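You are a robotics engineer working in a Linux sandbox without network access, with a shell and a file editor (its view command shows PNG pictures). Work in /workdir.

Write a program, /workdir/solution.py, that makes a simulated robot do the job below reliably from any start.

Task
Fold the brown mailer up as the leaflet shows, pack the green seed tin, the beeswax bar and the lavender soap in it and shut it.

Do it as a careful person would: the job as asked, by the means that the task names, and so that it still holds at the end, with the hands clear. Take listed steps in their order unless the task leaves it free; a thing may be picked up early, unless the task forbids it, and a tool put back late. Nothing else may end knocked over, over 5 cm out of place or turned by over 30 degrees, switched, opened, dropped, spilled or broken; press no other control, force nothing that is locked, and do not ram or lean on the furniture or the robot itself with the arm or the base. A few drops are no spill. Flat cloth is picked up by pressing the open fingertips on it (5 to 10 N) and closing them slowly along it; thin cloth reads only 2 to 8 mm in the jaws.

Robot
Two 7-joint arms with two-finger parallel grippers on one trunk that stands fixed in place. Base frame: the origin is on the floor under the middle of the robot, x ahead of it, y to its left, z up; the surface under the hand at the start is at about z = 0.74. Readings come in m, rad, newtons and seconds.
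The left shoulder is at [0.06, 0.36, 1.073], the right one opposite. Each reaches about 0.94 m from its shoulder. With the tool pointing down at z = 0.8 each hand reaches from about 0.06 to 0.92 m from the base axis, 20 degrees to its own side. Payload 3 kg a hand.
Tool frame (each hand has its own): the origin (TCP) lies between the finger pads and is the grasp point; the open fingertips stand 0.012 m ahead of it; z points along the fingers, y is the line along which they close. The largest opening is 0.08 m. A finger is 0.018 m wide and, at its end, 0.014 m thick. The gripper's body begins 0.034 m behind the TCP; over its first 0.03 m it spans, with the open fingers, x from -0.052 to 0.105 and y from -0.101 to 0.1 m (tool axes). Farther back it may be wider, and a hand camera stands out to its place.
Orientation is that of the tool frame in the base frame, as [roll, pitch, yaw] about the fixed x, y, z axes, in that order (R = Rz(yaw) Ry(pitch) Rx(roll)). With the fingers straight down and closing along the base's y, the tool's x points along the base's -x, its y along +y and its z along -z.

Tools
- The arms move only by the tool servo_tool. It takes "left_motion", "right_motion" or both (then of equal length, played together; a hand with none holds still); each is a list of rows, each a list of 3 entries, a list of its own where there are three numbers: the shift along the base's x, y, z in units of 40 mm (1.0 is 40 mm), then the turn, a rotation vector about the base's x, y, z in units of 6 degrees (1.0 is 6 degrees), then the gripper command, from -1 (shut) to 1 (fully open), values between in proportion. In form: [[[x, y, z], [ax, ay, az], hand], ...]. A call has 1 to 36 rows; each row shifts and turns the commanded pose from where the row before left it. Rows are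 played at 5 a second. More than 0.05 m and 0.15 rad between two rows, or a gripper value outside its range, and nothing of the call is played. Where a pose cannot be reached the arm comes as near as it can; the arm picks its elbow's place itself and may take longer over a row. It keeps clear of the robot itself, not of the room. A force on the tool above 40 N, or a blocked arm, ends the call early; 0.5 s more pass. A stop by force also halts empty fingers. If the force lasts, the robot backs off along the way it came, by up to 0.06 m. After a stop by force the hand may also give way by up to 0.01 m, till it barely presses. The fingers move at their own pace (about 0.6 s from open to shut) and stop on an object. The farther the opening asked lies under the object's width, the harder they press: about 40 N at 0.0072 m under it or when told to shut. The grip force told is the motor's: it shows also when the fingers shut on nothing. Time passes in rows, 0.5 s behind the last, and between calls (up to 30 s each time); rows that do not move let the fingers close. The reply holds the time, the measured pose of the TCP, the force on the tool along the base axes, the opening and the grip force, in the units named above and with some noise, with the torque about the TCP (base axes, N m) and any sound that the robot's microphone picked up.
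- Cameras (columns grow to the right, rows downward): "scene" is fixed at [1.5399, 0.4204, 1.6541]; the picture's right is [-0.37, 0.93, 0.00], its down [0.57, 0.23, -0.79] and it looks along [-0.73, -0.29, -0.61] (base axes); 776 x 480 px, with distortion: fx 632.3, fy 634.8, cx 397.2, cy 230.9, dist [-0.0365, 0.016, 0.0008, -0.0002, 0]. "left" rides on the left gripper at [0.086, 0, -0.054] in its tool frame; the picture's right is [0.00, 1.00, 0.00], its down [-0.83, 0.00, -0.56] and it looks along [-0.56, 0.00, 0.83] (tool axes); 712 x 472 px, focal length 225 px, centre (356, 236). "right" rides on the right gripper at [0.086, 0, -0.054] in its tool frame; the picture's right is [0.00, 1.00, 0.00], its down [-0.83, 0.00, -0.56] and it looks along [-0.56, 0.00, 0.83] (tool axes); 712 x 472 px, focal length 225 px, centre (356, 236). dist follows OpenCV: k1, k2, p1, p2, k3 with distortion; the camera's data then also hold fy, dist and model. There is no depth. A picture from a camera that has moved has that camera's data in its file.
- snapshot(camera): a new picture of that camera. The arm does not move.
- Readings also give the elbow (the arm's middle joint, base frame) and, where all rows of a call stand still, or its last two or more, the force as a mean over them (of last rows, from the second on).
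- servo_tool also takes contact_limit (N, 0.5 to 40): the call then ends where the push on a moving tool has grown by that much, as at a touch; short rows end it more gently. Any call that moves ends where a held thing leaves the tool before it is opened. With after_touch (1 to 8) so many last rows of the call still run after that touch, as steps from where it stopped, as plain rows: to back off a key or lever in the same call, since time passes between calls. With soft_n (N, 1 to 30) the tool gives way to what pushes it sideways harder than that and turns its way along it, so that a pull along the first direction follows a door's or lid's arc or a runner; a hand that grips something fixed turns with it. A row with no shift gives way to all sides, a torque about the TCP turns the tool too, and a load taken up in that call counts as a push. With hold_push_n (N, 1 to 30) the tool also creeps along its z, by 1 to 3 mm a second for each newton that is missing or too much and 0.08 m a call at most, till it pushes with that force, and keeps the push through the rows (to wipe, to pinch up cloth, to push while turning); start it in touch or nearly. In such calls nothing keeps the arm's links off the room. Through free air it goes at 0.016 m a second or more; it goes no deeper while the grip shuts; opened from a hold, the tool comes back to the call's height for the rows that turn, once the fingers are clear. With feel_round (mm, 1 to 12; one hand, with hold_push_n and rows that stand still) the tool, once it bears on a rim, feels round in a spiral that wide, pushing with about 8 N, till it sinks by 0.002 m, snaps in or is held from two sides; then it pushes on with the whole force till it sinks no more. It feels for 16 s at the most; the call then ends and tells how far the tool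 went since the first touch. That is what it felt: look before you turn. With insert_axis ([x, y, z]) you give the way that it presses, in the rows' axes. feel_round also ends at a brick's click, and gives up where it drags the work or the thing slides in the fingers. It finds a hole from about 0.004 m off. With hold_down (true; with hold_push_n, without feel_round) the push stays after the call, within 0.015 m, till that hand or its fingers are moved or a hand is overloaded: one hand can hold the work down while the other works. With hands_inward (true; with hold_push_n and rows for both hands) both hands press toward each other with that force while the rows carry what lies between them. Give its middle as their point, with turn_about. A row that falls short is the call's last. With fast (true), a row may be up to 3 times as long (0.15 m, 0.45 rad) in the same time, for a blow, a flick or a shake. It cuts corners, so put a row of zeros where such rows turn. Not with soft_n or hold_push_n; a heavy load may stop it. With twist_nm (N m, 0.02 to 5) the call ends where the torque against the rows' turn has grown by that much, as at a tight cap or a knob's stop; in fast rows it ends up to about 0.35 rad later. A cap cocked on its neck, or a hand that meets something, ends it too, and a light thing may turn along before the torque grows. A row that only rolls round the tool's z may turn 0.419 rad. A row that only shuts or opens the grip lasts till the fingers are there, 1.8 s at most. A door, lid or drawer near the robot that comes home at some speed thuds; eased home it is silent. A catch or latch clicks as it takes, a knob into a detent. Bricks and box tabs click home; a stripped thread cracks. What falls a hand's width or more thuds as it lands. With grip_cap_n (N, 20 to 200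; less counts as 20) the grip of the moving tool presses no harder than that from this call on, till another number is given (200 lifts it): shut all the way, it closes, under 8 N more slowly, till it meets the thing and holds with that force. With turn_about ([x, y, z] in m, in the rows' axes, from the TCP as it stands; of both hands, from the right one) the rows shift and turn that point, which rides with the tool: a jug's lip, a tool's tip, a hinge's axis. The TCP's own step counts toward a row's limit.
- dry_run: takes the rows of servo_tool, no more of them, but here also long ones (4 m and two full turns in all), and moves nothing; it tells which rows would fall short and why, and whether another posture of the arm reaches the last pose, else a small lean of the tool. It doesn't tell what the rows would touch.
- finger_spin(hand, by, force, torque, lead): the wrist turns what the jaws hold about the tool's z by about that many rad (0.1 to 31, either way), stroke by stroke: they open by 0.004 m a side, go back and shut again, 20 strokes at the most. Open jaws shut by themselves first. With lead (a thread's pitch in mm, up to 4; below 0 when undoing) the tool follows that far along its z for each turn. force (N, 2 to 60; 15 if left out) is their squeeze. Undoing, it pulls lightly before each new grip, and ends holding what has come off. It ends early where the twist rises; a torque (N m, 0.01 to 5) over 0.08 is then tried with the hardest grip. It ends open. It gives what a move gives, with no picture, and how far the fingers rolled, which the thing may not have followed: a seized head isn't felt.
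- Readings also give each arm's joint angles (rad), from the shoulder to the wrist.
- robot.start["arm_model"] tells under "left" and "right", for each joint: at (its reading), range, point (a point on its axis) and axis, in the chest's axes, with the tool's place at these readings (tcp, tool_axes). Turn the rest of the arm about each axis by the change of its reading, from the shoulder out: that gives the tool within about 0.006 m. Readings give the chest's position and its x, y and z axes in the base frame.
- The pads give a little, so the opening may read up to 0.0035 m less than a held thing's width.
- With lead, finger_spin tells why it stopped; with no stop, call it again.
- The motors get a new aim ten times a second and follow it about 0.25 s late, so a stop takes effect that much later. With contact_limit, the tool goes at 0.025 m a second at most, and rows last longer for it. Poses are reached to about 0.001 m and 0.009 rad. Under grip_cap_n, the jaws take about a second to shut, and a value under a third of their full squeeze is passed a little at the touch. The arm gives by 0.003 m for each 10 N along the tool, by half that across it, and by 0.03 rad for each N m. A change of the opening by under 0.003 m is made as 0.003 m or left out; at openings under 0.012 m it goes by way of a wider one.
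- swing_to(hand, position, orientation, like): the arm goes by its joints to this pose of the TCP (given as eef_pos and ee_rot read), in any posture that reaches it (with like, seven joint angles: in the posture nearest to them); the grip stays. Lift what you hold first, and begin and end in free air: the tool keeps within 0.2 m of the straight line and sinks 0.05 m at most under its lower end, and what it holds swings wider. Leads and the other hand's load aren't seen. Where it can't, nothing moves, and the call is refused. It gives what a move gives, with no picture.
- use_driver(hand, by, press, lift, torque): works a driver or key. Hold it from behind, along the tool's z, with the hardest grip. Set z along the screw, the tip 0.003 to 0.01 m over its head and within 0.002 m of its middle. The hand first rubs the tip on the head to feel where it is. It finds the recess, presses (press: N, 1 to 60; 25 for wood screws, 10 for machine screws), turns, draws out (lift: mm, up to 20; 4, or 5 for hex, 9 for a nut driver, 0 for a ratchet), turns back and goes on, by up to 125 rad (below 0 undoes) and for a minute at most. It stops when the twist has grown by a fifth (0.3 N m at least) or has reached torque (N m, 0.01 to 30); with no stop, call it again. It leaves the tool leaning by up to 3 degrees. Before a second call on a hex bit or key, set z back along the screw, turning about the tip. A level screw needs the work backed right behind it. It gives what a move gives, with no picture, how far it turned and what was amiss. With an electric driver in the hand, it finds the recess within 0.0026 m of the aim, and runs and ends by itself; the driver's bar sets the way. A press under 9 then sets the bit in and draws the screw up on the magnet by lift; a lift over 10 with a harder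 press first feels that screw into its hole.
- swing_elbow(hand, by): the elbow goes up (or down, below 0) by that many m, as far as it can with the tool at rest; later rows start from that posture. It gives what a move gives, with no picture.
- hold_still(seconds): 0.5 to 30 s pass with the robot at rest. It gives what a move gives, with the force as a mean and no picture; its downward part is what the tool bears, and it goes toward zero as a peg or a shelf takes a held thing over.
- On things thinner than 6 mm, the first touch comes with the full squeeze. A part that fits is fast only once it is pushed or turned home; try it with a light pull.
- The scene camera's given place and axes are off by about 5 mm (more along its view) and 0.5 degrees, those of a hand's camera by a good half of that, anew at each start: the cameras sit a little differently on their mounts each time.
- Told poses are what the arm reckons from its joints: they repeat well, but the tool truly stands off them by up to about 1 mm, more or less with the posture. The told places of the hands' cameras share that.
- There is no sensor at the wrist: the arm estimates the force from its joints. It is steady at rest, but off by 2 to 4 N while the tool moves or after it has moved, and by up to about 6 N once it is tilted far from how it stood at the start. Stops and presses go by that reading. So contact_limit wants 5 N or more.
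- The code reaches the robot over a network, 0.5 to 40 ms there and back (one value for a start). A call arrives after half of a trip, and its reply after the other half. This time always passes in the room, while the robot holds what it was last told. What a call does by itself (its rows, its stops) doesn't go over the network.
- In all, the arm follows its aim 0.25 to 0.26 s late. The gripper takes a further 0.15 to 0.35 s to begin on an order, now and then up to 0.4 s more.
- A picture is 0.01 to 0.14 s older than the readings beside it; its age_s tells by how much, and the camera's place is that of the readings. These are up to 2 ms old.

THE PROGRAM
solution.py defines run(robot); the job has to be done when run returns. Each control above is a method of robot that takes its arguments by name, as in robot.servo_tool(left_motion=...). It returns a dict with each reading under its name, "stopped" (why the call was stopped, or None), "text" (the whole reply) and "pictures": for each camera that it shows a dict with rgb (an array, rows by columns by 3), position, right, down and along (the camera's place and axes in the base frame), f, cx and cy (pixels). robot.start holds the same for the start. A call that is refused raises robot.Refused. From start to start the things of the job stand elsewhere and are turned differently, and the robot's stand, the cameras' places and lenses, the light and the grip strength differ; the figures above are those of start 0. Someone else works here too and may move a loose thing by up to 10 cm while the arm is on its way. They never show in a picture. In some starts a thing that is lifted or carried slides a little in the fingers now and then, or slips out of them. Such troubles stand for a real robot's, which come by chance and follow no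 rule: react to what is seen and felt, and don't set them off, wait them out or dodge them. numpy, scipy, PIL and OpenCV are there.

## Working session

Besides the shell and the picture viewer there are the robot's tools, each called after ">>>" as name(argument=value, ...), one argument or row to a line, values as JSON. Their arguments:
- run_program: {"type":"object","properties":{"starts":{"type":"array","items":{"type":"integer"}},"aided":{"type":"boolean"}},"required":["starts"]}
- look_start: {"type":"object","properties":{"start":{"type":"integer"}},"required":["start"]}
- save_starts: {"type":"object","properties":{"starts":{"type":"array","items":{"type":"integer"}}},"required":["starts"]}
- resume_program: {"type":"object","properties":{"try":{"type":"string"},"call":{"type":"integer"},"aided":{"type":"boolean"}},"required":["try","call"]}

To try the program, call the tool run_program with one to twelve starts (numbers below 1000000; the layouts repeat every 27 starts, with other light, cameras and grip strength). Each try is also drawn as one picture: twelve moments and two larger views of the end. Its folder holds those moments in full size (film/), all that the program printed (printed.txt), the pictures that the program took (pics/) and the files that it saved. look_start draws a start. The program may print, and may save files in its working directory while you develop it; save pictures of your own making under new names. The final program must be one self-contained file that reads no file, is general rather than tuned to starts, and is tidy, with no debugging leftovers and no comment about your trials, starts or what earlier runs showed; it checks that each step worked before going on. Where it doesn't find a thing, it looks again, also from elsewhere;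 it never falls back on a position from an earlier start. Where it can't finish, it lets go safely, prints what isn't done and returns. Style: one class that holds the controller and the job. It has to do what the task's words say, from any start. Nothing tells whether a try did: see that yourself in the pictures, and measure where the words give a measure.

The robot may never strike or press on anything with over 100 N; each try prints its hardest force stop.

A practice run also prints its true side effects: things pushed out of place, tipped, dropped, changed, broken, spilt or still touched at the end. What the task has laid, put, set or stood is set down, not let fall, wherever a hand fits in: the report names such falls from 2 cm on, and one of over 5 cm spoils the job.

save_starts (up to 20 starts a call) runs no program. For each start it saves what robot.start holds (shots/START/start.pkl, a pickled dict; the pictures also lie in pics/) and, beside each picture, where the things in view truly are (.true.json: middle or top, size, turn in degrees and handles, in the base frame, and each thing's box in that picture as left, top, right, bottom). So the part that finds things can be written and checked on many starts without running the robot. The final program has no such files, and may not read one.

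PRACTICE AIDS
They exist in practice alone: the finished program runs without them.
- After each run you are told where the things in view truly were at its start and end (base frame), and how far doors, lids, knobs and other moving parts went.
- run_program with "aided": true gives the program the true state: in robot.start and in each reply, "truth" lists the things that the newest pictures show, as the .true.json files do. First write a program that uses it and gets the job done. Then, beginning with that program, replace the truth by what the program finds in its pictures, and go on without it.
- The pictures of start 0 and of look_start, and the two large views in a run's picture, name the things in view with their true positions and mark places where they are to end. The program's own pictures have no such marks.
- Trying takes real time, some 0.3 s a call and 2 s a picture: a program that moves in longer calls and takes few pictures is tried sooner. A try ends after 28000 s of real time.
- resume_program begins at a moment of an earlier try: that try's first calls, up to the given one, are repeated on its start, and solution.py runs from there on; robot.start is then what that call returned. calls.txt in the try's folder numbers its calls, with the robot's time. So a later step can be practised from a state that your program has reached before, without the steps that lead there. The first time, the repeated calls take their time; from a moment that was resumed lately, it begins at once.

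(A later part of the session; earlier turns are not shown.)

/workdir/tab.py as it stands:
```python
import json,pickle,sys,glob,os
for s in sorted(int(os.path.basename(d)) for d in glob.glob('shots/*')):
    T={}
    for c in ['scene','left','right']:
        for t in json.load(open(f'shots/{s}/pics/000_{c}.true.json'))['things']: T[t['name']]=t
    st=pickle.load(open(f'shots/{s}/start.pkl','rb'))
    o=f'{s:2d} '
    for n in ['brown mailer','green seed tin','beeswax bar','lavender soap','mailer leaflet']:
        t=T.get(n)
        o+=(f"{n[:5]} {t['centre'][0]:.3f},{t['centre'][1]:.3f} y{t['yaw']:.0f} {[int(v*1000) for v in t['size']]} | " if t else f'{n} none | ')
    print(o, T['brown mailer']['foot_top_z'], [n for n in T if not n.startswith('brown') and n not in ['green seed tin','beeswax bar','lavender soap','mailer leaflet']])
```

```bash
cd /workdir; python3 tab.py | tail -13 | sed 's/\[[0-9, ]*\]//g'; python3 -c "
import pickle
for s in range(27):
    st=pickle.load(open(f'shots/{s}/start.pkl','rb'))
    print(s,st['left_eef_pos'],st['left_ee_rot'],st['right_eef_pos'],st['scene']['position'] if 'scene' in st else st['pictures']['scene']['position'], st['pictures']['left']['f'],st['pictures']['left']['rgb'].shape, st['chest position'])
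"
```

```text
14 brown 0.621,-0.043 y172  | green 0.871,0.072 y52  | beesw 0.893,-0.077 y81  | laven 0.347,-0.061 y-107  | maile 0.632,-0.403 y174  |  [0.74, 0.743] 
15 brown 0.627,0.125 y64  | green 0.925,0.202 y8  | beesw 0.826,0.262 y-11  | laven 0.313,0.192 y-170  | maile 0.700,-0.194 y-171  |  [0.74, 0.743] 
16 brown 0.590,0.124 y162  | green 0.851,0.144 y99  | beesw 0.930,0.239 y-90  | laven 0.371,-0.048 y-180  | maile 0.551,-0.257 y-176  |  [0.74, 0.743] 
17 brown 0.487,-0.079 y6  | green 0.725,0.111 y64  | beesw 0.821,-0.060 y-86  | laven 0.266,0.106 y-95  | maile 0.614,-0.328 y-169  |  [0.74, 0.743] 
18 brown 0.575,0.044 y178  | green 0.854,0.013 y99  | beesw 0.755,-0.164 y63  | laven 0.279,0.073 y-74  | maile 0.555,-0.358 y180  |  [0.74, 0.743] 
19 brown 0.560,0.090 y-171  | green 0.852,-0.109 y-169  | beesw 0.875,-0.016 y159  | laven 0.286,0.109 y-126  | maile 0.698,-0.326 y-179  |  [0.74, 0.743] 
20 brown 0.517,0.049 y-123  | green 0.803,-0.132 y101  | beesw 0.912,0.123 y3  | laven 0.271,0.072 y176  | maile 0.645,-0.333 y-172  |  [0.74, 0.743] 
21 brown 0.640,-0.021 y88  | green 0.847,0.008 y-87  | beesw 0.806,-0.156 y3  | laven 0.292,0.092 y43  | maile 0.632,-0.396 y-172  |  [0.74, 0.743] 
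22 brown 0.560,-0.015 y165  | green 0.812,0.056 y-166  | beesw 0.827,-0.176 y-148  | laven 0.308,-0.119 y-3  | maile 0.553,-0.383 y175  |  [0.74, 0.743] 
23 brown 0.608,-0.101 y150  | green 0.825,-0.032 y-104  | beesw 0.899,-0.126 y107  | laven 0.357,0.044 y-45  | maile 0.716,-0.417 y-166  |  [0.74, 0.743] 
24 brown 0.573,-0.050 y29  | green 0.815,0.108 y-62  | beesw 0.866,-0.021 y130  | laven 0.274,0.087 y59  | maile 0.569,-0.328 y-169  |  [0.74, 0.743] 
25 brown 0.589,0.232 y22  | green 0.917,0.140 y-47  | beesw 0.875,0.278 y-87  | laven 0.344,0.261 y-139  | maile 0.602,-0.114 y-177  |  [0.74, 0.743] 
26 brown 0.545,0.109 y176  | green 0.872,-0.046 y-67  | beesw 0.870,0.159 y113  | laven 0.306,0.010 y-141  | maile 0.540,-0.299 y-176  |  [0.74, 0.743] 
0 [0.5089, 0.1328, 0.996] [3.141, 0.002, -3.141] [0.5174, -0.2531, 1.0299] [1.5399 0.4204 1.6541] 225.2 (472, 712, 3) [0.0001, 0.0001, 1.0732]
1 [0.5319, 0.1528, 1.0013] [-3.141, 0.001, -3.141] [0.5047, -0.3159, 1.0348] [1.0963 0.1598 1.5462] 225.2 (472, 712, 3) [0.0, 0.0001, 1.0729]
2 [0.4905, 0.3165, 0.9854] [3.142, -0.002, -3.142] [0.6247, -0.2472, 1.0143] [1.1353 0.5002 1.4536] 225.2 (472, 712, 3) [0.0001, -0.0001, 1.073]
3 [0.5141, 0.1405, 1.0207] [-3.142, 0.0, -3.141] [0.568, -0.2141, 1.0434] [-0.1129  0.2271  1.3837] 225.2 (472, 712, 3) [0.0002, 0.0001, 1.0729]
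4 [0.4944, 0.449, 1.0513] [-3.141, 0.0, 3.142] [0.483, -0.0438, 1.0162] [0.3834 0.8937 1.3096] 225.2 (472, 712, 3) [-0.0001, 0.0, 1.0729]
5 [0.4624, 0.2457, 1.0004] [3.142, 0.0, -3.141] [0.5904, -0.1657, 1.0646] [1.449  0.751  1.5307] 225.2 (472, 712, 3) [-0.0001, -0.0, 1.0731]
6 [0.4613, 0.2575, 0.9739] [3.141, 0.0, 3.138] [0.483, -0.2205, 1.0007] [1.0776 0.307  1.6003] 225.2 (472, 712, 3) [0.0001, -0.0001, 1.073]
7 [0.5099, 0.3575, 1.0536] [-3.141, 0.0, 3.141] [0.53, -0.1201, 0.9729] [1.0926 0.6473 1.5154] 225.2 (472, 712, 3) [0.0002, -0.0001, 1.0733]
8 [0.5245, 0.4518, 1.0191] [3.141, 0.0, -3.142] [0.5437, -0.0965, 1.0704] [0.9864 0.5561 1.602 ] 225.2 (472, 712, 3) [0.0, 0.0, 1.0729]
9 [0.5221, 0.2555, 1.0529] [-3.141, -0.002, -3.14] [0.5317, -0.1502, 1.0441] [1.3173 0.23   1.3469] 225.2 (472, 712, 3) [-0.0, 0.0, 1.073]
10 [0.521, 0.3571, 1.0437] [3.142, 0.0, 3.142] [0.4839, -0.0429, 1.0208] [1.0894 0.4499 1.5215] 225.2 (472, 712, 3) [-0.0002, -0.0, 1.073]
11 [0.508, 0.3705, 1.0753] [-3.141, 0.0, -3.142] [0.6577, -0.17, 0.976] [1.226  0.3529 1.8682] 225.2 (472, 712, 3) [-0.0001, 0.0001, 1.0727]
12 [0.3843, 0.4096, 0.9846] [3.142, 0.0, -3.141] [0.4813, 0.0609, 1.0367] [ 0.5696 -0.4209  1.4531] 225.2 (472, 712, 3) [0.0001, 0.0001, 1.073]
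13 [0.4697, 0.2657, 1.0053] [-3.141, 0.0, -3.142] [0.5175, -0.1894, 1.0452] [1.4286 0.494  1.6398] 225.2 (472, 712, 3) [0.0, 0.0001, 1.073]
14 [0.6455, 0.2584, 0.9796] [-3.142, 0.0, -3.14] [0.5113, -0.2692, 1.0754] [1.2067 0.347  1.4721] 225.2 (472, 712, 3) [0.0002, -0.0001, 1.0729]
15 [0.4164, 0.3221, 1.0224] [-3.141, -0.002, 3.14] [0.62, -0.1332, 1.0703] [1.0759 0.4791 1.6181] 225.2 (472, 712, 3) [0.0003, -0.0, 1.0729]
16 [0.5135, 0.3648, 0.998] [3.141, 0.0, -3.142] [0.4806, -0.0686, 0.9759] [1.4569 0.7091 1.5552] 225.2 (472, 712, 3) [-0.0001, -0.0, 1.073]
17 [0.5872, 0.1738, 1.0298] [-3.141, 0.0, 3.14] [0.5185, -0.2157, 1.0029] [-0.1391  0.1056  1.501 ] 225.2 (472, 712, 3) [0.0, 0.0001, 1.073]
18 [0.5454, 0.2081, 1.0638] [-3.141, 0.0, -3.142] [0.6338, -0.2107, 1.0262] [1.1341 0.4264 1.4334] 225.2 (472, 712, 3) [-0.0, -0.0001, 1.073]
19 [0.545, 0.2198, 1.0211] [3.142, 0.0, 3.14] [0.6248, -0.208, 1.0058] [1.4656 0.3486 1.7138] 225.2 (472, 712, 3) [-0.0001, 0.0001, 1.073]
20 [0.5358, 0.2903, 1.0092] [3.141, 0.0, 3.141] [0.6375, -0.2055, 1.0534] [-0.1943  0.0809  1.3762] 225.2 (472, 712, 3) [-0.0002, -0.0, 1.0731]
21 [0.5256, 0.2184, 1.0167] [3.141, 0.0, -3.142] [0.5794, -0.2989, 1.0408] [1.1839 0.4741 1.3835] 225.2 (472, 712, 3) [-0.0001, -0.0, 1.073]
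22 [0.6097, 0.201, 1.0552] [3.142, 0.0, -3.14] [0.4986, -0.2321, 0.9879] [1.119  0.4695 1.3806] 225.2 (472, 712, 3) [0.0001, -0.0, 1.073]
23 [0.56, 0.189, 1.0315] [-3.14, 0.0, 3.14] [0.6038, -0.2999, 1.0571] [0.0153 0.1165 1.5825] 225.2 (472, 712, 3) [0.0002, 0.0001, 1.0731]
24 [0.5888, 0.2211, 1.0767] [-3.141, 0.0, -3.142] [0.5153, -0.2024, 1.0639] [0.9494 0.6349 1.4641] 225.2 (472, 712, 3) [0.0002, -0.0, 1.0731]
25 [0.3974, 0.3454, 1.0464] [3.141, 0.0, -3.142] [0.6425, -0.0132, 1.0008] [1.071  0.4635 1.619 ] 225.2 (472, 712, 3) [-0.0, -0.0001, 1.073]
26 [0.5996, 0.3365, 1.0709] [-3.141, 0.0, -3.141] [0.5666, -0.1902, 0.9895] [1.2842 0.2555 1.3388] 225.2 (472, 712, 3) [0.0, -0.0001, 1.073]
```

```bash
cd /workdir; cat > geo.py <<'E'
import json,pickle,sys,glob,os,numpy as np,collections
D=collections.defaultdict(lambda:collections.defaultdict(list))
for s in range(27):
    T={}
    for c in ['scene','left','right']:
        for t in json.load(open(f'shots/{s}/pics/000_{c}.true.json'))['things']: T[t['name']]=t
    m=T['brown mailer'];a=np.radians(m['yaw']);R=np.array([[np.cos(a),-np.sin(a),0],[np.sin(a),np.cos(a),0],[0,0,1]]);c=np.array(m['centre'])
    for n,t in T.items():
        if not n.startswith('brown mailer '):continue
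        for k in ['centre','pivot','top']:
            if k in t: D[n][k].append(R.T@(np.array(t[k])-c)*1000)
        if 'handles' in t: D[n]['h'].append(R.T@(np.array(t['handles'][0])-c)*1000)
        if 'axis' in t: D[n]['axis'].append(R.T@(np.array(t['axis'])))
        if 'size' in t: D[n]['size'].append(np.array(t['size'])*1000)
        if 'shut_open' in t: D[n]['so'].append(t['shut_open']+[t['now']])
for n in sorted(D):
    print(n[13:],len(next(iter(D[n].values()))),{k:np.round(np.mean(v,0),1).tolist() for k,v in D[n].items()})
E
python3 geo.py; python3 -c "
from PIL import Image
W,H=776,480
im=Image.new('RGB',(W*2,H*2))
for i,s in enumerate([12,17,20,25]):
    im.paste(Image.open(f'shots/{s}/pics/000_scene.png'),((i%2)*W,(i//2)*H))
im.save(f'pics/m2.png')
"
```

```text
back wall 17 {'centre': [-0.1, 80.8, -0.1], 'pivot': [0.1, 51.5, -0.1], 'axis': [1.0, -0.0, 0.0], 'so': [90.0, 0.0, 0.0]}
front wall 19 {'centre': [-0.1, -80.1, 0.0], 'pivot': [-0.1, -51.6, 0.0], 'axis': [-1.0, 0.0, 0.0], 'so': [90.0, 0.0, 0.0]}
inside 27 {'top': [0.1, 4.0, 2.0], 'size': [142.0, 76.0]}
left back ear 15 {'centre': [-112.3, 79.2, 0.0], 'pivot': [-89.7, 81.4, 0.0], 'h': [-129.1, 75.5, 0.0], 'axis': [0.0, 1.0, 0.0], 'so': [90.0, 0.0, 0.0]}
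left front ear 16 {'centre': [-112.5, -78.9, 0.0], 'pivot': [-90.1, -81.1, 0.0], 'h': [-129.5, -75.1, 0.0], 'axis': [0.0, 1.0, 0.0], 'so': [90.0, 0.0, 0.0]}
left inner wall 8 {'centre': [-186.5, 0.1, 0.0], 'pivot': [-157.9, 0.1, 0.0], 'h': [-207.1, -0.0, 0.0], 'axis': [0.0, 1.0, 0.0], 'so': [90.0, 0.0, 0.0]}
left lid wing 16 {'centre': [-103.0, 159.9, 0.0], 'pivot': [-81.8, 157.9, 0.0], 'h': [-122.8, 170.2, 0.0], 'axis': [0.0, 1.0, 0.0], 'so': [90.0, 0.0, 0.0]}
left outer wall 16 {'centre': [-122.4, 0.2, 0.0], 'pivot': [-93.2, 0.2, 0.0], 'axis': [0.0, 1.0, 0.0], 'so': [90.0, 0.0, 0.0]}
left wall top 12 {'centre': [-154.8, 0.1, 0.0], 'pivot': [-151.3, 0.2, 0.0], 'axis': [0.0, 1.0, 0.0], 'so': [90.0, 0.0, 0.0]}
lid 25 {'centre': [0.1, 159.4, 0.0], 'pivot': [-0.0, 109.5, -0.0], 'axis': [1.0, -0.0, 0.0], 'so': [90.0, 0.0, 0.0]}
right back ear 20 {'centre': [112.4, 79.1, -0.1], 'pivot': [89.8, 81.2, -0.1], 'h': [129.4, 75.2, -0.1], 'axis': [-0.0, -1.0, 0.0], 'so': [90.0, 0.0, 0.0]}
right front ear 19 {'centre': [112.4, -79.2, 0.0], 'pivot': [89.8, -81.4, 0.0], 'h': [129.3, -75.4, 0.0], 'axis': [-0.0, -1.0, 0.0], 'so': [90.0, 0.0, 0.0]}
right inner wall 12 {'centre': [186.4, 0.0, 0.0], 'pivot': [158.2, -0.1, 0.0], 'h': [207.4, -0.0, 0.0], 'axis': [0.0, -1.0, 0.0], 'so': [90.0, 0.0, 0.0]}
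right lid wing 19 {'centre': [103.2, 159.8, 0.0], 'pivot': [82.0, 157.8, 0.0], 'h': [123.0, 169.9, 0.0], 'axis': [-0.0, -1.0, 0.0], 'so': [90.0, 0.0, 0.0]}
right outer wall 19 {'centre': [122.6, -0.0, 0.0], 'pivot': [93.3, 0.0, 0.0], 'axis': [0.0, -1.0, 0.0], 'so': [90.0, 0.0, 0.0]}
right wall top 15 {'centre': [154.9, -0.2, 0.0], 'pivot': [151.3, -0.2, 0.0], 'axis': [-0.0, -1.0, 0.0], 'so': [90.0, 0.0, 0.0]}
tuck flap 21 {'centre': [0.1, 234.6, 0.0], 'pivot': [0.0, 209.1, 0.0], 'h': [0.1, 252.2, 0.0], 'axis': [1.0, -0.0, 0.0], 'so': [90.0, 0.0, 0.0]}
```

View /workdir/pics/m2.png

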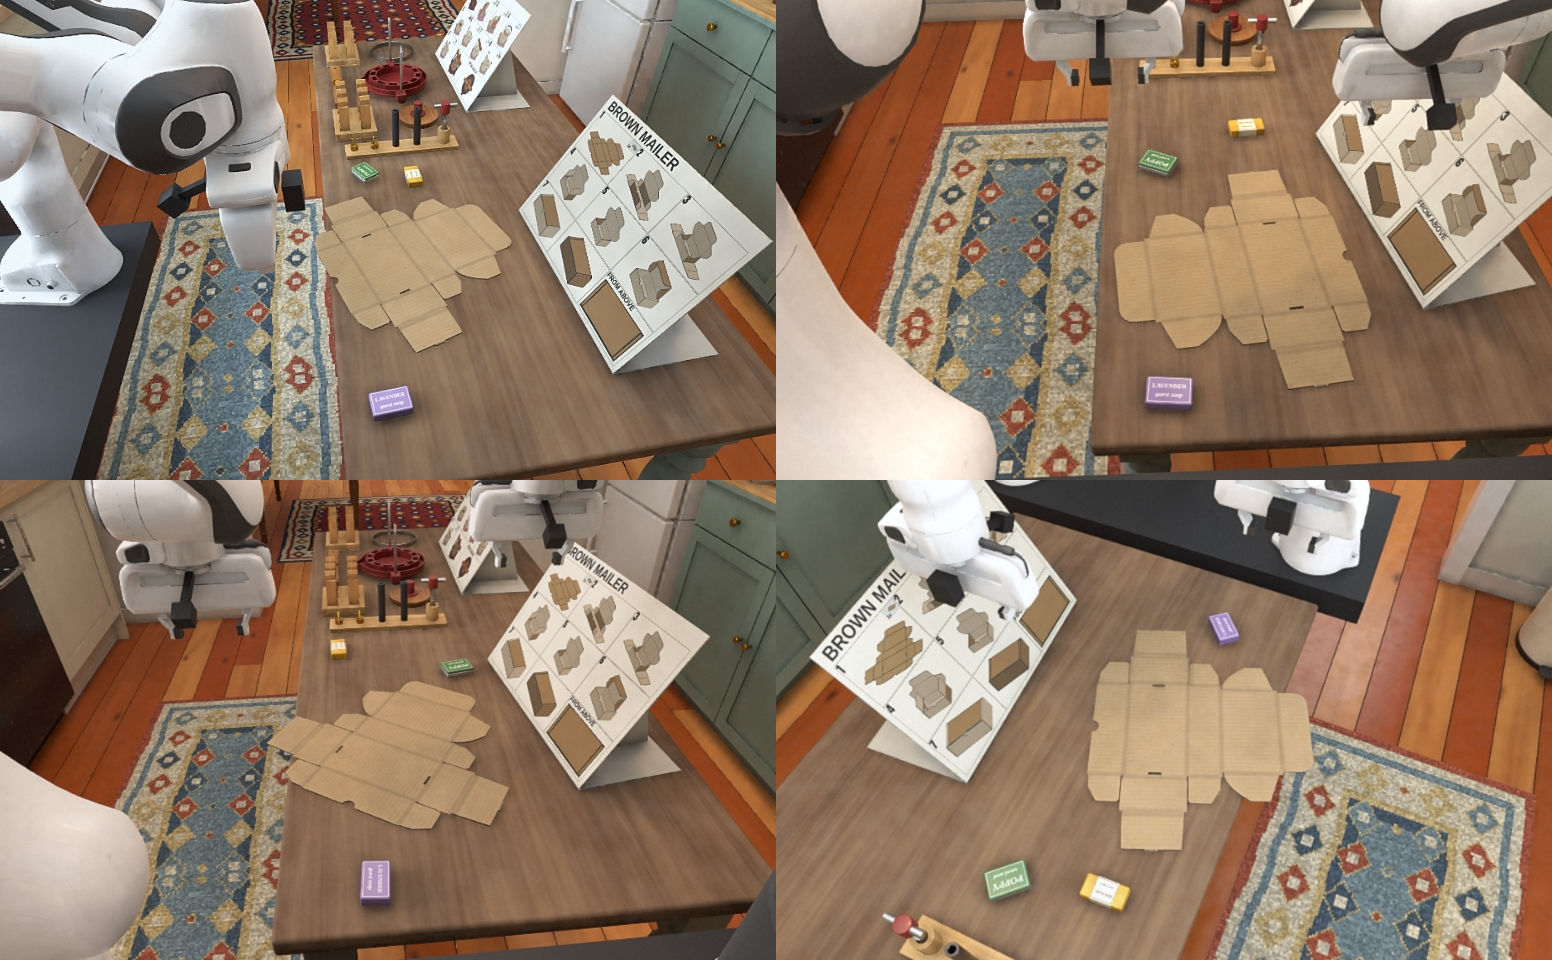

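```bash
cd /workdir; pip list 2>/dev/null | head -30; cat > lib.py <<'E'
import numpy as np, json, time
from scipy.spatial.transform import Rotation as Rot
from PIL import Image
def rv(v): return Rot.from_rotvec(v).as_matrix()
def Rz(a): return rv([0,0,a])
def unit(v): v=np.asarray(v,float); return v/np.linalg.norm(v)
def frame(z,x):
    z=unit(z); x=unit(np.asarray(x,float)-z*np.dot(x,z)); return np.column_stack([x,np.cross(z,x),z])
rad=np.radians
class X:
    def __init__(s,robot):
        s.r=robot; s.T={}; s.g={}; s.take(robot.start)
        for h in('left','right'): s.g[h]=float(np.clip(s.last[h+'_finger_gap']/0.04-1,-1,1)) if s.last[h+'_finger_gap']>0.002 else -1
    def take(s,o):
        s.last=o
        for t in o.get('truth',[]) or []: s.T[t['name']]=t
        return o
    def pos(s,h): return np.array(s.last[h+'_eef_pos'])
    def rot(s,h): return Rot.from_euler('xyz',s.last[h+'_ee_rot']).as_matrix()
    def rows(s,h,way,step,turn):
        p,R=s.pos(h),s.rot(h); out=[]
        for w in way:
            q,Q=np.asarray(w[0],float),w[1]; g=w[2] if len(w)>2 else s.g[h]; s.g[h]=g
            v=Rot.from_matrix(Q@R.T).as_rotvec()
            n=int(max(1,np.ceil(np.linalg.norm(q-p)/step),np.ceil(np.linalg.norm(v)/turn)))
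            out+=[[((q-p)/n/0.04).tolist(),(np.degrees(v)/n/6).tolist(),g]]*n
            p,R=q,Q
        return out
    def go(s,left=None,right=None,step=0.03,turn=0.12,**kw):
        M={h:s.rows(h,w,step,turn) for h,w in(('left',left),('right',right)) if w}
        n=max(map(len,M.values()))
        for h in M: M[h]+=[[[0,0,0],[0,0,0],s.g[h]]]*(n-len(M[h]))
        for i in range(0,n,36):
            o=s.take(s.r.servo_tool(**{h+'_motion':M[h][i:i+36] for h in M},**kw))
            if o['stopped']: print('  stopped:',o['stopped']); break
        return o
    def snap(s,c): return s.take(s.r.snapshot(camera=c))['pictures'][c]
    def box(s):
        m=s.T['brown mailer']; return np.array([*m['centre'][:2],0.74]),Rz(rad(m['yaw']))
    def angles(s,tag=''):
        ab=lambda n:''.join(w[0] for w in n.split()[2:]) if len(n.split())>3 else n.split()[2]
        m=s.T['brown mailer']
        print(tag,m['centre'],m['yaw'],m['tilt'],' '.join(f"{ab(n)}={t['now']:.0f}" for n,t in sorted(s.T.items()) if 'now' in t and n.startswith('brown')))
    def st(s,h,tag=''):
        print(tag,h[0],s.pos(h),'F',s.last[h+'_wrist_force'],'gap',s.last[h+'_finger_gap'],'t',s.last['clock'])
E
cat > solution.py <<'E'
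import sys,os
sys.path.insert(0,'/workdir')
from lib import *
def run(robot):
    print(os.getcwd())
    x=X(robot); c,B=x.box()
    down=frame([0,0,-1],[-1,0,0])
    look=frame([-0.56,0,-0.83],[-1,0,0])
    cam=np.array([0.086,0,-0.054])
    o=x.go(right=[([0.45,-0.25,1.15],down)])
    print(o['text']); print(o.keys(), o['pictures'].keys())
    for p,h in(([0,0.07,0],0.26),([0.13,-0.03,0],0.13),([0.05,0.17,0],0.13)):
        t=c+B@np.array(p)+[0,0,h]
        t0=time.time()
        x.go(left=[(t-look@cam,look)]); x.st('left'); print(t-look@cam,time.time()-t0)
        x.snap('left'); x.angles()
    print(robot.dry_run(left_motion=[[[0,-8,0],[0,0,0],1],[[10,0,0],[0,0,0],1]]))
E
```

```text
(no output)
```

>>> run_program(
  starts=[0],
  aided=true,
)

```text
start 0: the program crashed; ended at 4 s after 3 calls; force stops 0; side effects: none; picture: runs/003_start0/film.png
truly, at the start (base frame, m): brown mailer middle [0.638, -0.013, 0.741], turned 174.0 degrees; green seed tin middle [0.896, -0.129, 0.748], turned -173.0 degrees; brown mailer inside top [0.637, -0.017, 0.743], turned 174.0 degrees; beeswax bar middle [0.81, -0.166, 0.748], turned -101.0 degrees; lavender soap middle [0.43, 0.097, 0.749], turned -162.0 degrees; mailer leaflet middle [0.482, -0.362, 0.873], turned 177.0 degrees; brown mailer right front ear middle [0.533, 0.077, 0.741], turned to -0.0 degrees (shut 90.0, open 0.0); brown mailer right wall top middle [0.483, 0.002, 0.741], turned to -0.0 degrees (shut 90.0, open 0.0); brown mailer right outer wall middle [0.516, -0.001, 0.741], turned to -0.0 degrees (shut 90.0, open 0.0); brown mailer right inner wall middle [0.452, 0.006, 0.741], turned to -0.0 degrees (shut 90.0, open 0.0); brown mailer front wall middle [0.645, 0.067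, 0.741], turned to 0.0 degrees (shut 90.0, open 0.0); brown mailer right lid wing middle [0.519, -0.162, 0.741], turned to 0.0 degrees (shut 90.0, open 0.0); brown mailer tuck flap middle [0.615, -0.246, 0.741], turned to -0.0 degrees (shut 90.0, open 0.0); brown mailer lid middle [0.622, -0.171, 0.741], turned to -0.0 degrees (shut 90.0, open 0.0); brown mailer right back ear middle [0.518, -0.08, 0.741], turned to 0.0 degrees (shut 90.0, open 0.0); brown mailer back wall middle [0.63, -0.093, 0.741], turned to -0.0 degrees (shut 90.0, open 0.0)
truly, at the end (base frame, m): brown mailer middle [0.638, -0.013, 0.741], turned 174.0 degrees; green seed tin middle [0.896, -0.129, 0.748], turned -173.0 degrees; brown mailer inside top [0.637, -0.017, 0.743], turned 174.0 degrees; beeswax bar middle [0.81, -0.166, 0.748], turned -101.0 degrees; lavender soap middle [0.43, 0.097, 0.749], turned -162.0 degrees; brown mailer back wall middle [0.63, -0.093, 0.741], turned to -0.0 degrees (shut 90.0, open 0.0); brown mailer left back ear middle [0.742, -0.102, 0.741], turned to 0.0 degrees (shut 90.0, open 0.0); brown mailer front wall middle [0.645, 0.067, 0.741], turned to 0.0 degrees (shut 90.0, open 0.0); brown mailer left outer wall middle [0.759, -0.025, 0.741], turned to -0.0 degrees (shut 90.0, open 0.0); brown mailer lid middle [0.622, -0.171, 0.741], turned to -0.0 degrees (shut 90.0, open 0.0); brown mailer right back ear middle [0.518, -0.08, 0.741], turned to 0.0 degrees (shut 90.0, open 0.0); brown mailer right outer wall middle [0.516, -0.001, 0.741], turned to -0.0 degrees (shut 90.0, open 0.0); brown mailer left wall top middle [0.792, -0.028, 0.741], turned to -0.0 degrees (shut 90.0, open 0.0); brown mailer left front ear middle [0.757, 0.055, 0.741], turned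 to -0.0 degrees (shut 90.0, open 0.0); brown mailer left lid wing middle [0.724, -0.182, 0.741], turned to 0.0 degrees (shut 90.0, open 0.0); brown mailer right front ear middle [0.533, 0.077, 0.741], turned to -0.0 degrees (shut 90.0, open 0.0)
truly, parts that move: brown mailer right front ear turns from 90 (shut) to 0 (open) degrees: -0 at the start, -0 to -0 on the way, -0 at the end; brown mailer right wall top turns from 90 (shut) to 0 (open) degrees: -0 at the start, -0 to -0 on the way, -0 at the end; brown mailer right outer wall turns from 90 (shut) to 0 (open) degrees: -0 at the start, -0 to -0 on the way, -0 at the end; brown mailer right inner wall turns from 90 (shut) to 0 (open) degrees: -0 at the start, -0 to -0 on the way, -0 at the end; brown mailer front wall turns from 90 (shut) to 0 (open) degrees: 0 at the start, 0 to 0 on the way, 0 at the end; brown mailer right lid wing turns from 90 (shut) to 0 (open) degrees: 0 at the start, 0 to 0 on the way, 0 at the end; brown mailer tuck flap turns from 90 (shut) to 0 (open) degrees: -0 at the start, -0 to -0 on the way, -0 at the end; brown mailer lid turns from 90 (shut) to 0 (open) degrees: -0 at the start, -0 to -0 on the way, -0 at the end
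/workdir/runs/003_start0
clock: 1.5
left_eef_pos: [0.5091, 0.1328, 0.996]
left_ee_rot: [3.141, 0.002, -3.141]
left_wrist_force: [-0.2, 0.1, -0.1]
left_torque: [-0.04, 0.0, -0.05]
left_finger_gap: 0.0799
left_grip_force: 0.1
left_joint angles: [0.363, -0.037, 0.105, 2.321, 0.005, 0.857, 0.464]
left_elbow: [0.123, 0.3272, 1.392]
right_eef_pos: [0.4496, -0.2498, 1.1492]
right_ee_rot: [-3.141, 0.002, 3.142]
right_wrist_force: [0.2, -0.4, 1.1]
right_torque: [0.05, -0.04, -0.05]
right_finger_gap: 0.0799
right_grip_force: 0.0
right_joint angles: [0.138, -0.49, 0.117, 2.358, 0.056, 1.271, 0.225]
right_elbow: [-0.017, -0.3612, 1.3899]
right joints allow a turn about the tool's z of: [2.793, -4.887]
chest position: [0.0003, 0.0001, 1.0732]
chest axes: [[1.0, 0.0, -0.0002], [0.0, 1.0, 0.0], [0.0002, 0.0, 1.0]]
dict_keys(['stopped', 'text', 'clock', 'left_eef_pos', 'left_ee_rot', 'left_wrist_force', 'left_torque', 'left_finger_gap', 'left_grip_force', 'left_joint angles', 'left_elbow', 'right_eef_pos', 'right_ee_rot', 'right_wrist_force', 'right_torque', 'right_finger_gap', 'right_grip_force', 'right_joint angles', 'right_elbow', "right joints allow a turn about the tool's z of", 'chest position', 'chest axes', 'truth', 'pictures']) dict_keys([])
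 l [ 0.645  -0.0479  0.9204] F [0.1, -1.0, 0.9] gap 0.0799 t 4.1
[ 0.67177168 -0.08261653  0.90713601] 1.524022102355957
 [0.638, -0.013, 0.741] 174.0 0 bw=-0 fw=0 lbe=0 lfe=-0 llw=0 low=-0 lwt=-0 lid=-0 rbe=0 rfe=-0 riw=-0 rlw=0 row=-0 rwt=-0 tf=-0
Traceback (most recent call last):
  File "solution.py", line 15, in run
    x.go(left=[(t-look@cam,look)]); x.st('left'); print(t-look@cam,time.time()-t0)
    ~~~~^^^^^^^^^^^^^^^^^^^^^^^^^^
  File "/workdir/lib.py", line 30, in go
    M={h:s.rows(h,w,step,turn) for h,w in(('left',left),('right',right)) if w}
         ~~~~~~^^^^^^^^^^^^^^^
  File "/workdir/lib.py", line 21, in rows
    p,R=s.pos(h),s.rot(h); out=[]
        ~~~~~^^^
  File "/workdir/lib.py", line 18, in pos
    def pos(s,h): return np.array(s.last[h+'_eef_pos'])
                                  ~~~~~~^^^^^^^^^^^^^^
KeyError: 'left_eef_pos'
```

```bash
cd /workdir; ls runs/003_start0 runs/003_start0/pics runs/003_start0/film; cat runs/003_start0/calls.txt | cut -c1-300
python3 - <<'E'
import re
s=open('lib.py').read()
s=s.replace("        s.last=o\n","        if 'left_eef_pos' in o: s.last=o\n")
open('lib.py','w').write(s)
E
python3 -c "import mujoco" ; python3 -c "import numba"; python3 -c "import matplotlib"; python3 -c "import cv2,scipy,numpy;print(cv2.__version__,scipy.__version__,numpy.__version__)"; which gcc g++
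```

```text
runs/003_start0:
calls.txt
film
film.png
pics
printed.txt
solution.py

runs/003_start0/film:
00_0s.png
01_0s.png
02_0s.png
03_0s.png
04_0s.png
05_0s.png
06_4s.png
07_4s.png
08_4s.png
09_4s.png
10_4s.png
11_4s.png

runs/003_start0/pics:
000_left.json
000_left.png
000_right.json
000_right.png
000_scene.json
000_scene.png
003_left.json
003_left.png
1 1.5 s servo_tool
2 4.1 s servo_tool
3 4.1 s snapshot
4.12.0 1.16.1 2.3.5Traceback (most recent call last):
  File "<string>", line 1, in <module>
    import numba
ModuleNotFoundError: No module named 'numba'
Traceback (most recent call last):
  File "<string>", line 1, in <module>
    import matplotlib
ModuleNotFoundError: No module named 'matplotlib'
which: no gcc in (/usr/local/sbin:/usr/local/bin:/usr/sbin:/usr/bin:/sbin:/bin)
which: no g++ in (/usr/local/sbin:/usr/local/bin:/usr/sbin:/usr/bin:/sbin:/bin)
```

```bash
cd /workdir; python3 -c "import mujoco; print(mujoco.__version__)"; python3 -c "
from PIL import Image
im=Image.open('runs/003_start0/pics/003_left.png');im.resize((1424,944),Image.LANCZOS).save('pics/l.png')"
```

```text
3.10.0
```

View /workdir/pics/l.png

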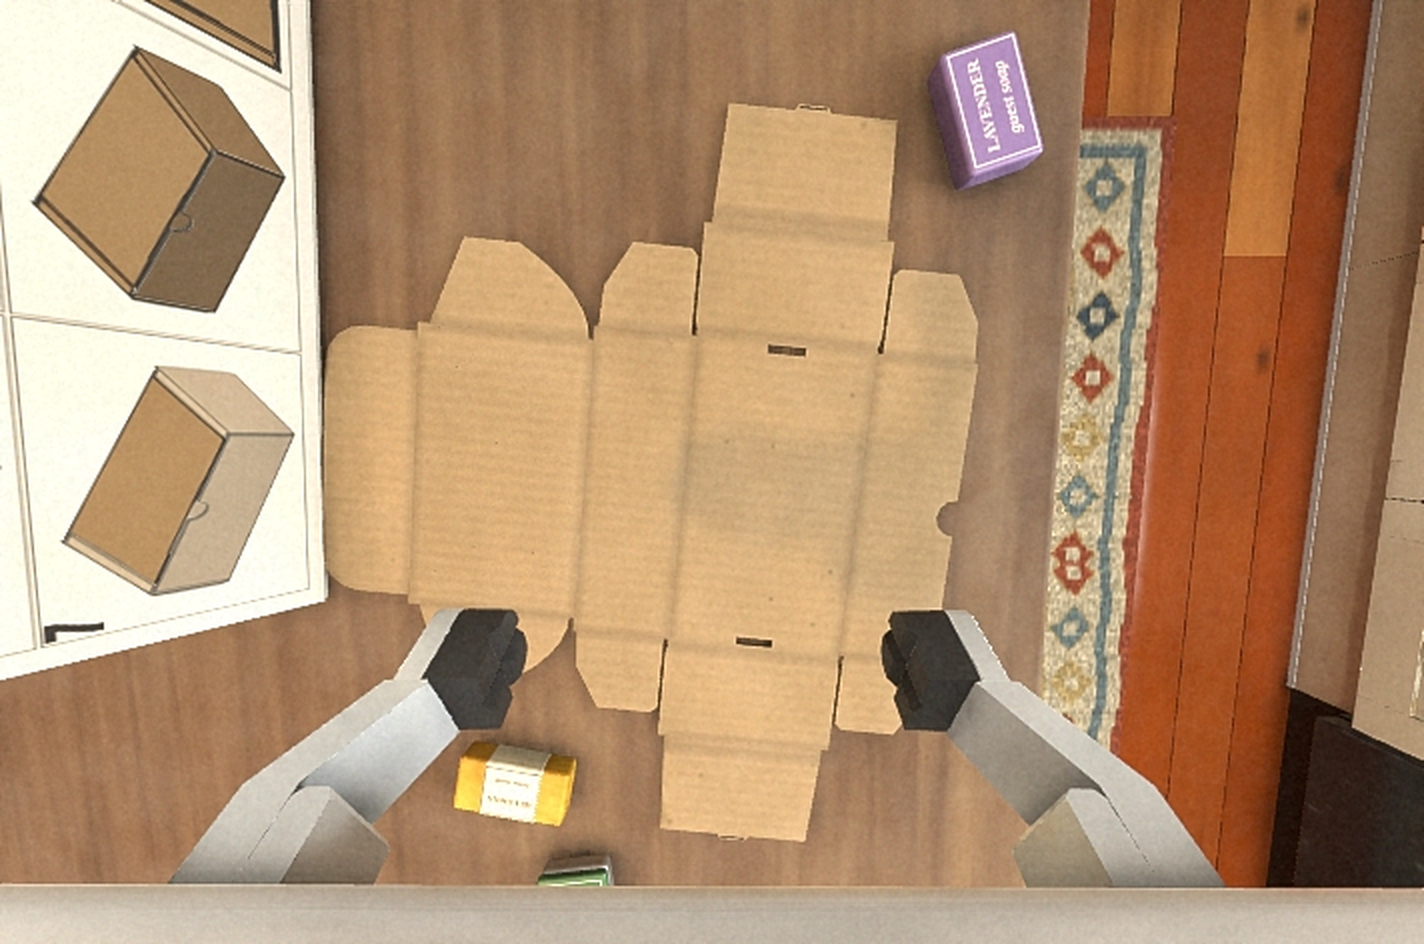

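```bash
cd /workdir; cat > solution.py <<'E'
import sys,os
sys.path.insert(0,'/workdir')
from lib import *
def run(robot):
    x=X(robot); c,B=x.box()
    P=lambda a,b,z:c+B@np.array([a,b,z])/1000
    def ori(tilt,side):
        t=rad(tilt); return B@frame([0,-side*np.sin(t),-np.cos(t)],[0,side,0])
    RH=ori(20,1); RL=ori(0,-1)
    x.go(right=[([0.55,-0.12,1.05],x.rot('right')),(P(0,38,120),RH),(P(0,38,30),RH)],left=[(P(0,-125,150),RL),(P(0,-125,30),RL)])
    x.st('right');x.st('left')
    x.go(right=[(P(0,38,5),RH)],contact_limit=12); x.st('right','press')
    x.go(left=[(P(0,-125,5),RL)],contact_limit=6); x.st('left','table')
    z=(x.pos('left')[2]-0.74)*1000
    x.take(robot.hold_still(seconds=0.5)); x.st('left'); x.st('right')
    x.go(left=[(P(0,-125,13),RL)]); x.st('left')
    x.go(left=[(P(0,-112,13),RL)],contact_limit=5); x.st('left','edge'); x.angles()
    y0=(B.T@(x.pos('left')-c))[1]*1000; print('y0',y0)
    for a,d in((3,1),(6,1),(10,1),(20,1),(30,1),(45,1),(60,1)):
        x.go(left=[(P(0,y0+d+57*(1-np.cos(rad(a))),13+57*np.sin(rad(a))),RL)],step=0.003); x.st('left',a); x.angles()
        if a in(10,30,60): x.snap('scene'); x.angles('snap')
    x.go(left=[(P(0,-130,70),RL)]); x.angles()
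    x.snap('scene'); x.angles('snap'); x.snap('left')
E
```

```text
(no output)
```

>>> run_program(
  starts=[0],
  aided=true,
)

```text
start 0: the program ran to its end; ended at 20 s after 19 calls; force stops 0; side effects: swap box is still touched; picture: runs/004_start0/film.png
truly, at the start (base frame, m): brown mailer middle [0.638, -0.013, 0.741], turned 174.0 degrees; green seed tin middle [0.896, -0.129, 0.748], turned -173.0 degrees; brown mailer inside top [0.637, -0.017, 0.743], turned 174.0 degrees; beeswax bar middle [0.81, -0.166, 0.748], turned -101.0 degrees; lavender soap middle [0.43, 0.097, 0.749], turned -162.0 degrees; mailer leaflet middle [0.482, -0.362, 0.873], turned 177.0 degrees; brown mailer right front ear middle [0.533, 0.077, 0.741], turned to -0.0 degrees (shut 90.0, open 0.0); brown mailer right wall top middle [0.483, 0.002, 0.741], turned to -0.0 degrees (shut 90.0, open 0.0); brown mailer right outer wall middle [0.516, -0.001, 0.741], turned to -0.0 degrees (shut 90.0, open 0.0); brown mailer right inner wall middle [0.452, 0.006, 0.741], turned to -0.0 degrees (shut 90.0, open 0.0); brown mailer front wall middle [0.645, 0.067, 0.741], turned to 0.0 degrees (shut 90.0, open 0.0); brown mailer right lid wing middle [0.519, -0.162, 0.741], turned to 0.0 degrees (shut 90.0, open 0.0); brown mailer tuck flap middle [0.615, -0.246, 0.741], turned to -0.0 degrees (shut 90.0, open 0.0); brown mailer lid middle [0.622, -0.171, 0.741], turned to -0.0 degrees (shut 90.0, open 0.0); brown mailer right back ear middle [0.518, -0.08, 0.741], turned to 0.0 degrees (shut 90.0, open 0.0); brown mailer back wall middle [0.63, -0.093, 0.741], turned to -0.0 degrees (shut 90.0, open 0.0)
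truly, at the end (base frame, m): brown mailer middle [0.638, -0.017, 0.742], turned 174.0 degrees; green seed tin middle [0.896, -0.129, 0.748], turned -173.0 degrees; brown mailer inside top [0.638, -0.021, 0.743], turned 174.0 degrees; beeswax bar middle [0.81, -0.166, 0.748], turned -101.0 degrees; lavender soap middle [0.43, 0.097, 0.749], turned -162.0 degrees; brown mailer back wall middle [0.63, -0.097, 0.741], turned to -0.0 degrees (shut 90.0, open 0.0); brown mailer front wall middle [0.646, 0.063, 0.742], turned to 0.0 degrees (shut 90.0, open 0.0); brown mailer right back ear middle [0.519, -0.084, 0.742], turned to 0.0 degrees (shut 90.0, open 0.0); brown mailer left back ear middle [0.742, -0.106, 0.742], turned to 0.0 degrees (shut 90.0, open 0.0); brown mailer lid middle [0.623, -0.175, 0.742], turned to 0.0 degrees (shut 90.0, open 0.0); brown mailer right outer wall middle [0.516, -0.005, 0.742], turned to 0.0 degrees (shut 90.0, open 0.0); brown mailer left outer wall middle [0.76, -0.029, 0.742], turned to 0.0 degrees (shut 90.0, open 0.0); brown mailer right front ear middle [0.534, 0.073, 0.742], turned to 0.0 degrees (shut 90.0, open 0.0); brown mailer left front ear middle [0.758, 0.051, 0.742], turned to 0.0 degrees (shut 90.0, open 0.0); brown mailer right wall top middle [0.484, -0.002, 0.742], turned to 0.0 degrees (shut 90.0, open 0.0); brown mailer left wall top middle [0.792, -0.032, 0.742], turned to -0.0 degrees (shut 90.0, open 0.0)
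truly, parts that move: brown mailer right front ear turns from 90 (shut) to 0 (open) degrees: -0 at the start, -0 to -0 on the way, 0 at the end; brown mailer right wall top turns from 90 (shut) to 0 (open) degrees: -0 at the start, -0 to -0 on the way, 0 at the end; brown mailer right outer wall turns from 90 (shut) to 0 (open) degrees: -0 at the start, -0 to -0 on the way, 0 at the end; brown mailer right inner wall turns from 90 (shut) to 0 (open) degrees: -0 at the start, -0 to -0 on the way, -0 at the end; brown mailer front wall turns from 90 (shut) to 0 (open) degrees: 0 at the start, 0 to 0 on the way, 0 at the end; brown mailer right lid wing turns from 90 (shut) to 0 (open) degrees: 0 at the start, 0 to 0 on the way, 0 at the end; brown mailer tuck flap turns from 90 (shut) to 0 (open) degrees: -0 at the start, -0 to -0 on the way, -0 at the end; brown mailer lid turns from 90 (shut) to 0 (open) degrees: -0 at the start, -0 to -0 on the way, 0 at the end
F [-0.4, 0.1, 0.6] gap 0.0799 t 8.8
 r [ 0.6347 -0.0512  0.7577] F [-0.6, -1.2, 1.5] gap 0.0799 t 8.8
 l [0.652  0.1116 0.7532] F [0.1, 0.3, 1.1] gap 0.0799 t 9.6
  stopped: stopped in row 1 (left hand): the force on the tool changed by as much as was asked; the commanded pose now lies on the row's line, as far along as the tool got
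edge l [0.6504 0.1034 0.7534] F [-0.2, -0.1, 0.3] gap 0.0799 t 10.8
 [0.638, -0.017, 0.742] 174.0 0 bw=-0 fw=-0 lbe=0 lfe=0 llw=0 low=0 lwt=0 lid=0 rbe=0 rfe=0 riw=-0 rlw=0 row=0 rwt=0 tf=-0
y0 -117.0585015653859
3 l [0.6498 0.1021 0.7554] F [-0.5, 0.4, -0.1] gap 0.0799 t 11.6
 [0.638, -0.017, 0.742] 174.0 0 bw=0 fw=-0 lbe=0 lfe=0 llw=0 low=0 lwt=0 lid=0 rbe=0 rfe=0 riw=-0 rlw=0 row=0 rwt=0 tf=-0
6 l [0.6501 0.1022 0.7592] F [-1.5, 0.1, -1.2] gap 0.0799 t 12.5
 [0.638, -0.017, 0.742] 174.0 0 bw=-0 fw=-0 lbe=0 lfe=0 llw=0 low=0 lwt=0 lid=0 rbe=0 rfe=0 riw=-0 rlw=0 row=0 rwt=0 tf=-0
10 l [0.6498 0.102  0.7624] F [-1.0, -0.9, -0.3] gap 0.0799 t 13.4
 [0.638, -0.017, 0.742] 174.0 0 bw=-0 fw=-0 lbe=0 lfe=0 llw=0 low=0 lwt=0 lid=0 rbe=0 rfe=0 riw=-0 rlw=0 row=0 rwt=0 tf=-0
snap [0.638, -0.017, 0.742] 174.0 0 bw=-0 fw=-0 lbe=0 lfe=0 llw=0 low=0 lwt=0 lid=0 rbe=0 rfe=0 riw=-0 rlw=0 row=0 rwt=0 tf=-0
20 l [0.65   0.0984 0.7729] F [-0.3, -0.9, -0.2] gap 0.0799 t 14.7
 [0.638, -0.017, 0.742] 174.0 0 bw=-0 fw=-0 lbe=0 lfe=0 llw=0 low=0 lwt=0 lid=0 rbe=0 rfe=0 riw=-0 rlw=0 row=0 rwt=0 tf=-0
30 l [0.6488 0.0947 0.7805] F [-0.7, 0.7, 0.4] gap 0.0799 t 16.1
 [0.638, -0.017, 0.742] 174.0 0 bw=-0 fw=-0 lbe=0 lfe=0 llw=0 low=0 lwt=0 lid=0 rbe=0 rfe=0 riw=-0 rlw=0 row=0 rwt=0 tf=-0
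snap [0.638, -0.017, 0.742] 174.0 0 bw=-0 fw=-0 lbe=0 lfe=0 llw=0 low=0 lwt=0 lid=0 rbe=0 rfe=0 riw=-0 rlw=0 row=0 rwt=0 tf=-0
45 l [0.6484 0.086  0.7937] F [-0.2, 0.8, 0.0] gap 0.0799 t 17.8
 [0.638, -0.017, 0.741] 174.0 0 bw=-0 fw=-0 lbe=0 lfe=0 llw=0 low=0 lwt=-0 lid=0 rbe=0 rfe=0 riw=-0 rlw=0 row=0 rwt=0 tf=-0
60 l [0.6473 0.0748 0.8015] F [0.3, 0.1, 0.7] gap 0.0799 t 19.3
 [0.638, -0.017, 0.741] 174.0 0 bw=-0 fw=-0 lbe=0 lfe=0 llw=0 low=0 lwt=-0 lid=0 rbe=0 rfe=0 riw=-0 rlw=0 row=0 rwt=0 tf=-0
snap [0.638, -0.017, 0.741] 174.0 0 bw=-0 fw=-0 lbe=0 lfe=0 llw=0 low=0 lwt=-0 lid=0 rbe=0 rfe=0 riw=-0 rlw=0 row=0 rwt=0 tf=-0
 [0.638, -0.017, 0.742] 174.0 0 bw=-0 fw=0 lbe=0 lfe=0 llw=0 low=0 lwt=-0 lid=0 rbe=0 rfe=0 riw=-0 rlw=0 row=0 rwt=0 tf=-0
snap [0.638, -0.017, 0.742] 174.0 0 bw=-0 fw=0 lbe=0 lfe=0 llw=0 low=0 lwt=-0 lid=0 rbe=0 rfe=0 riw=-0 rlw=0 row=0 rwt=0 tf=-0
```

```bash
cd /workdir; head -14 runs/004_start0/printed.txt | cut -c1-220; ls runs/004_start0/pics; python3 -c "
from PIL import Image
im=Image.open('runs/004_start0/pics/012_scene.png') if 0 else Image.open(sorted(__import__('glob').glob('runs/004_start0/pics/*scene.png'))[1]);im.crop((200,60,560,380)).resize((900,800),Image.LANCZOS).save('pics/l.png')"
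```

```text
 r [ 0.6345 -0.0509  0.7702] F [-0.4, -0.5, 1.7] gap 0.0799 t 4.7
 l [0.6513 0.1112 0.7697] F [0.0, 1.0, 1.2] gap 0.0799 t 4.7
  stopped: stopped in row 1 (right hand): the force on the tool changed by as much as was asked; the commanded pose now lies on the row's line, as far along as the tool got
press r [ 0.6348 -0.0514  0.7577] F [-0.7, -1.5, 1.7] gap 0.0799 t 6.3
  stopped: stopped in row 1 (left hand): the force on the tool changed by as much as was asked; the commanded pose now lies on the row's line, as far along as the tool got
table l [0.6509 0.111  0.7533] F [-1.0, 0.5, 1.1] gap 0.0799 t 7.8
 l [0.651  0.111  0.7534] F [-0.4, 0.1, 0.6] gap 0.0799 t 8.8
 r [ 0.6347 -0.0512  0.7577] F [-0.6, -1.2, 1.5] gap 0.0799 t 8.8
 l [0.652  0.1116 0.7532] F [0.1, 0.3, 1.1] gap 0.0799 t 9.6
  stopped: stopped in row 1 (left hand): the force on the tool changed by as much as was asked; the commanded pose now lies on the row's line, as far along as the tool got
edge l [0.6504 0.1034 0.7534] F [-0.2, -0.1, 0.3] gap 0.0799 t 10.8
 [0.638, -0.017, 0.742] 174.0 0 bw=-0 fw=-0 lbe=0 lfe=0 llw=0 low=0 lwt=0 lid=0 rbe=0 rfe=0 riw=-0 rlw=0 row=0 rwt=0 tf=-0
y0 -117.0585015653859
3 l [0.6498 0.1021 0.7554] F [-0.5, 0.4, -0.1] gap 0.0799 t 11.6
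000_left.json
000_left.png
000_right.json
000_right.png
000_scene.json
000_scene.png
012_scene.json
012_scene.png
015_scene.json
015_scene.png
018_scene.json
018_scene.png
020_scene.json
020_scene.png
021_left.json
021_left.png
```

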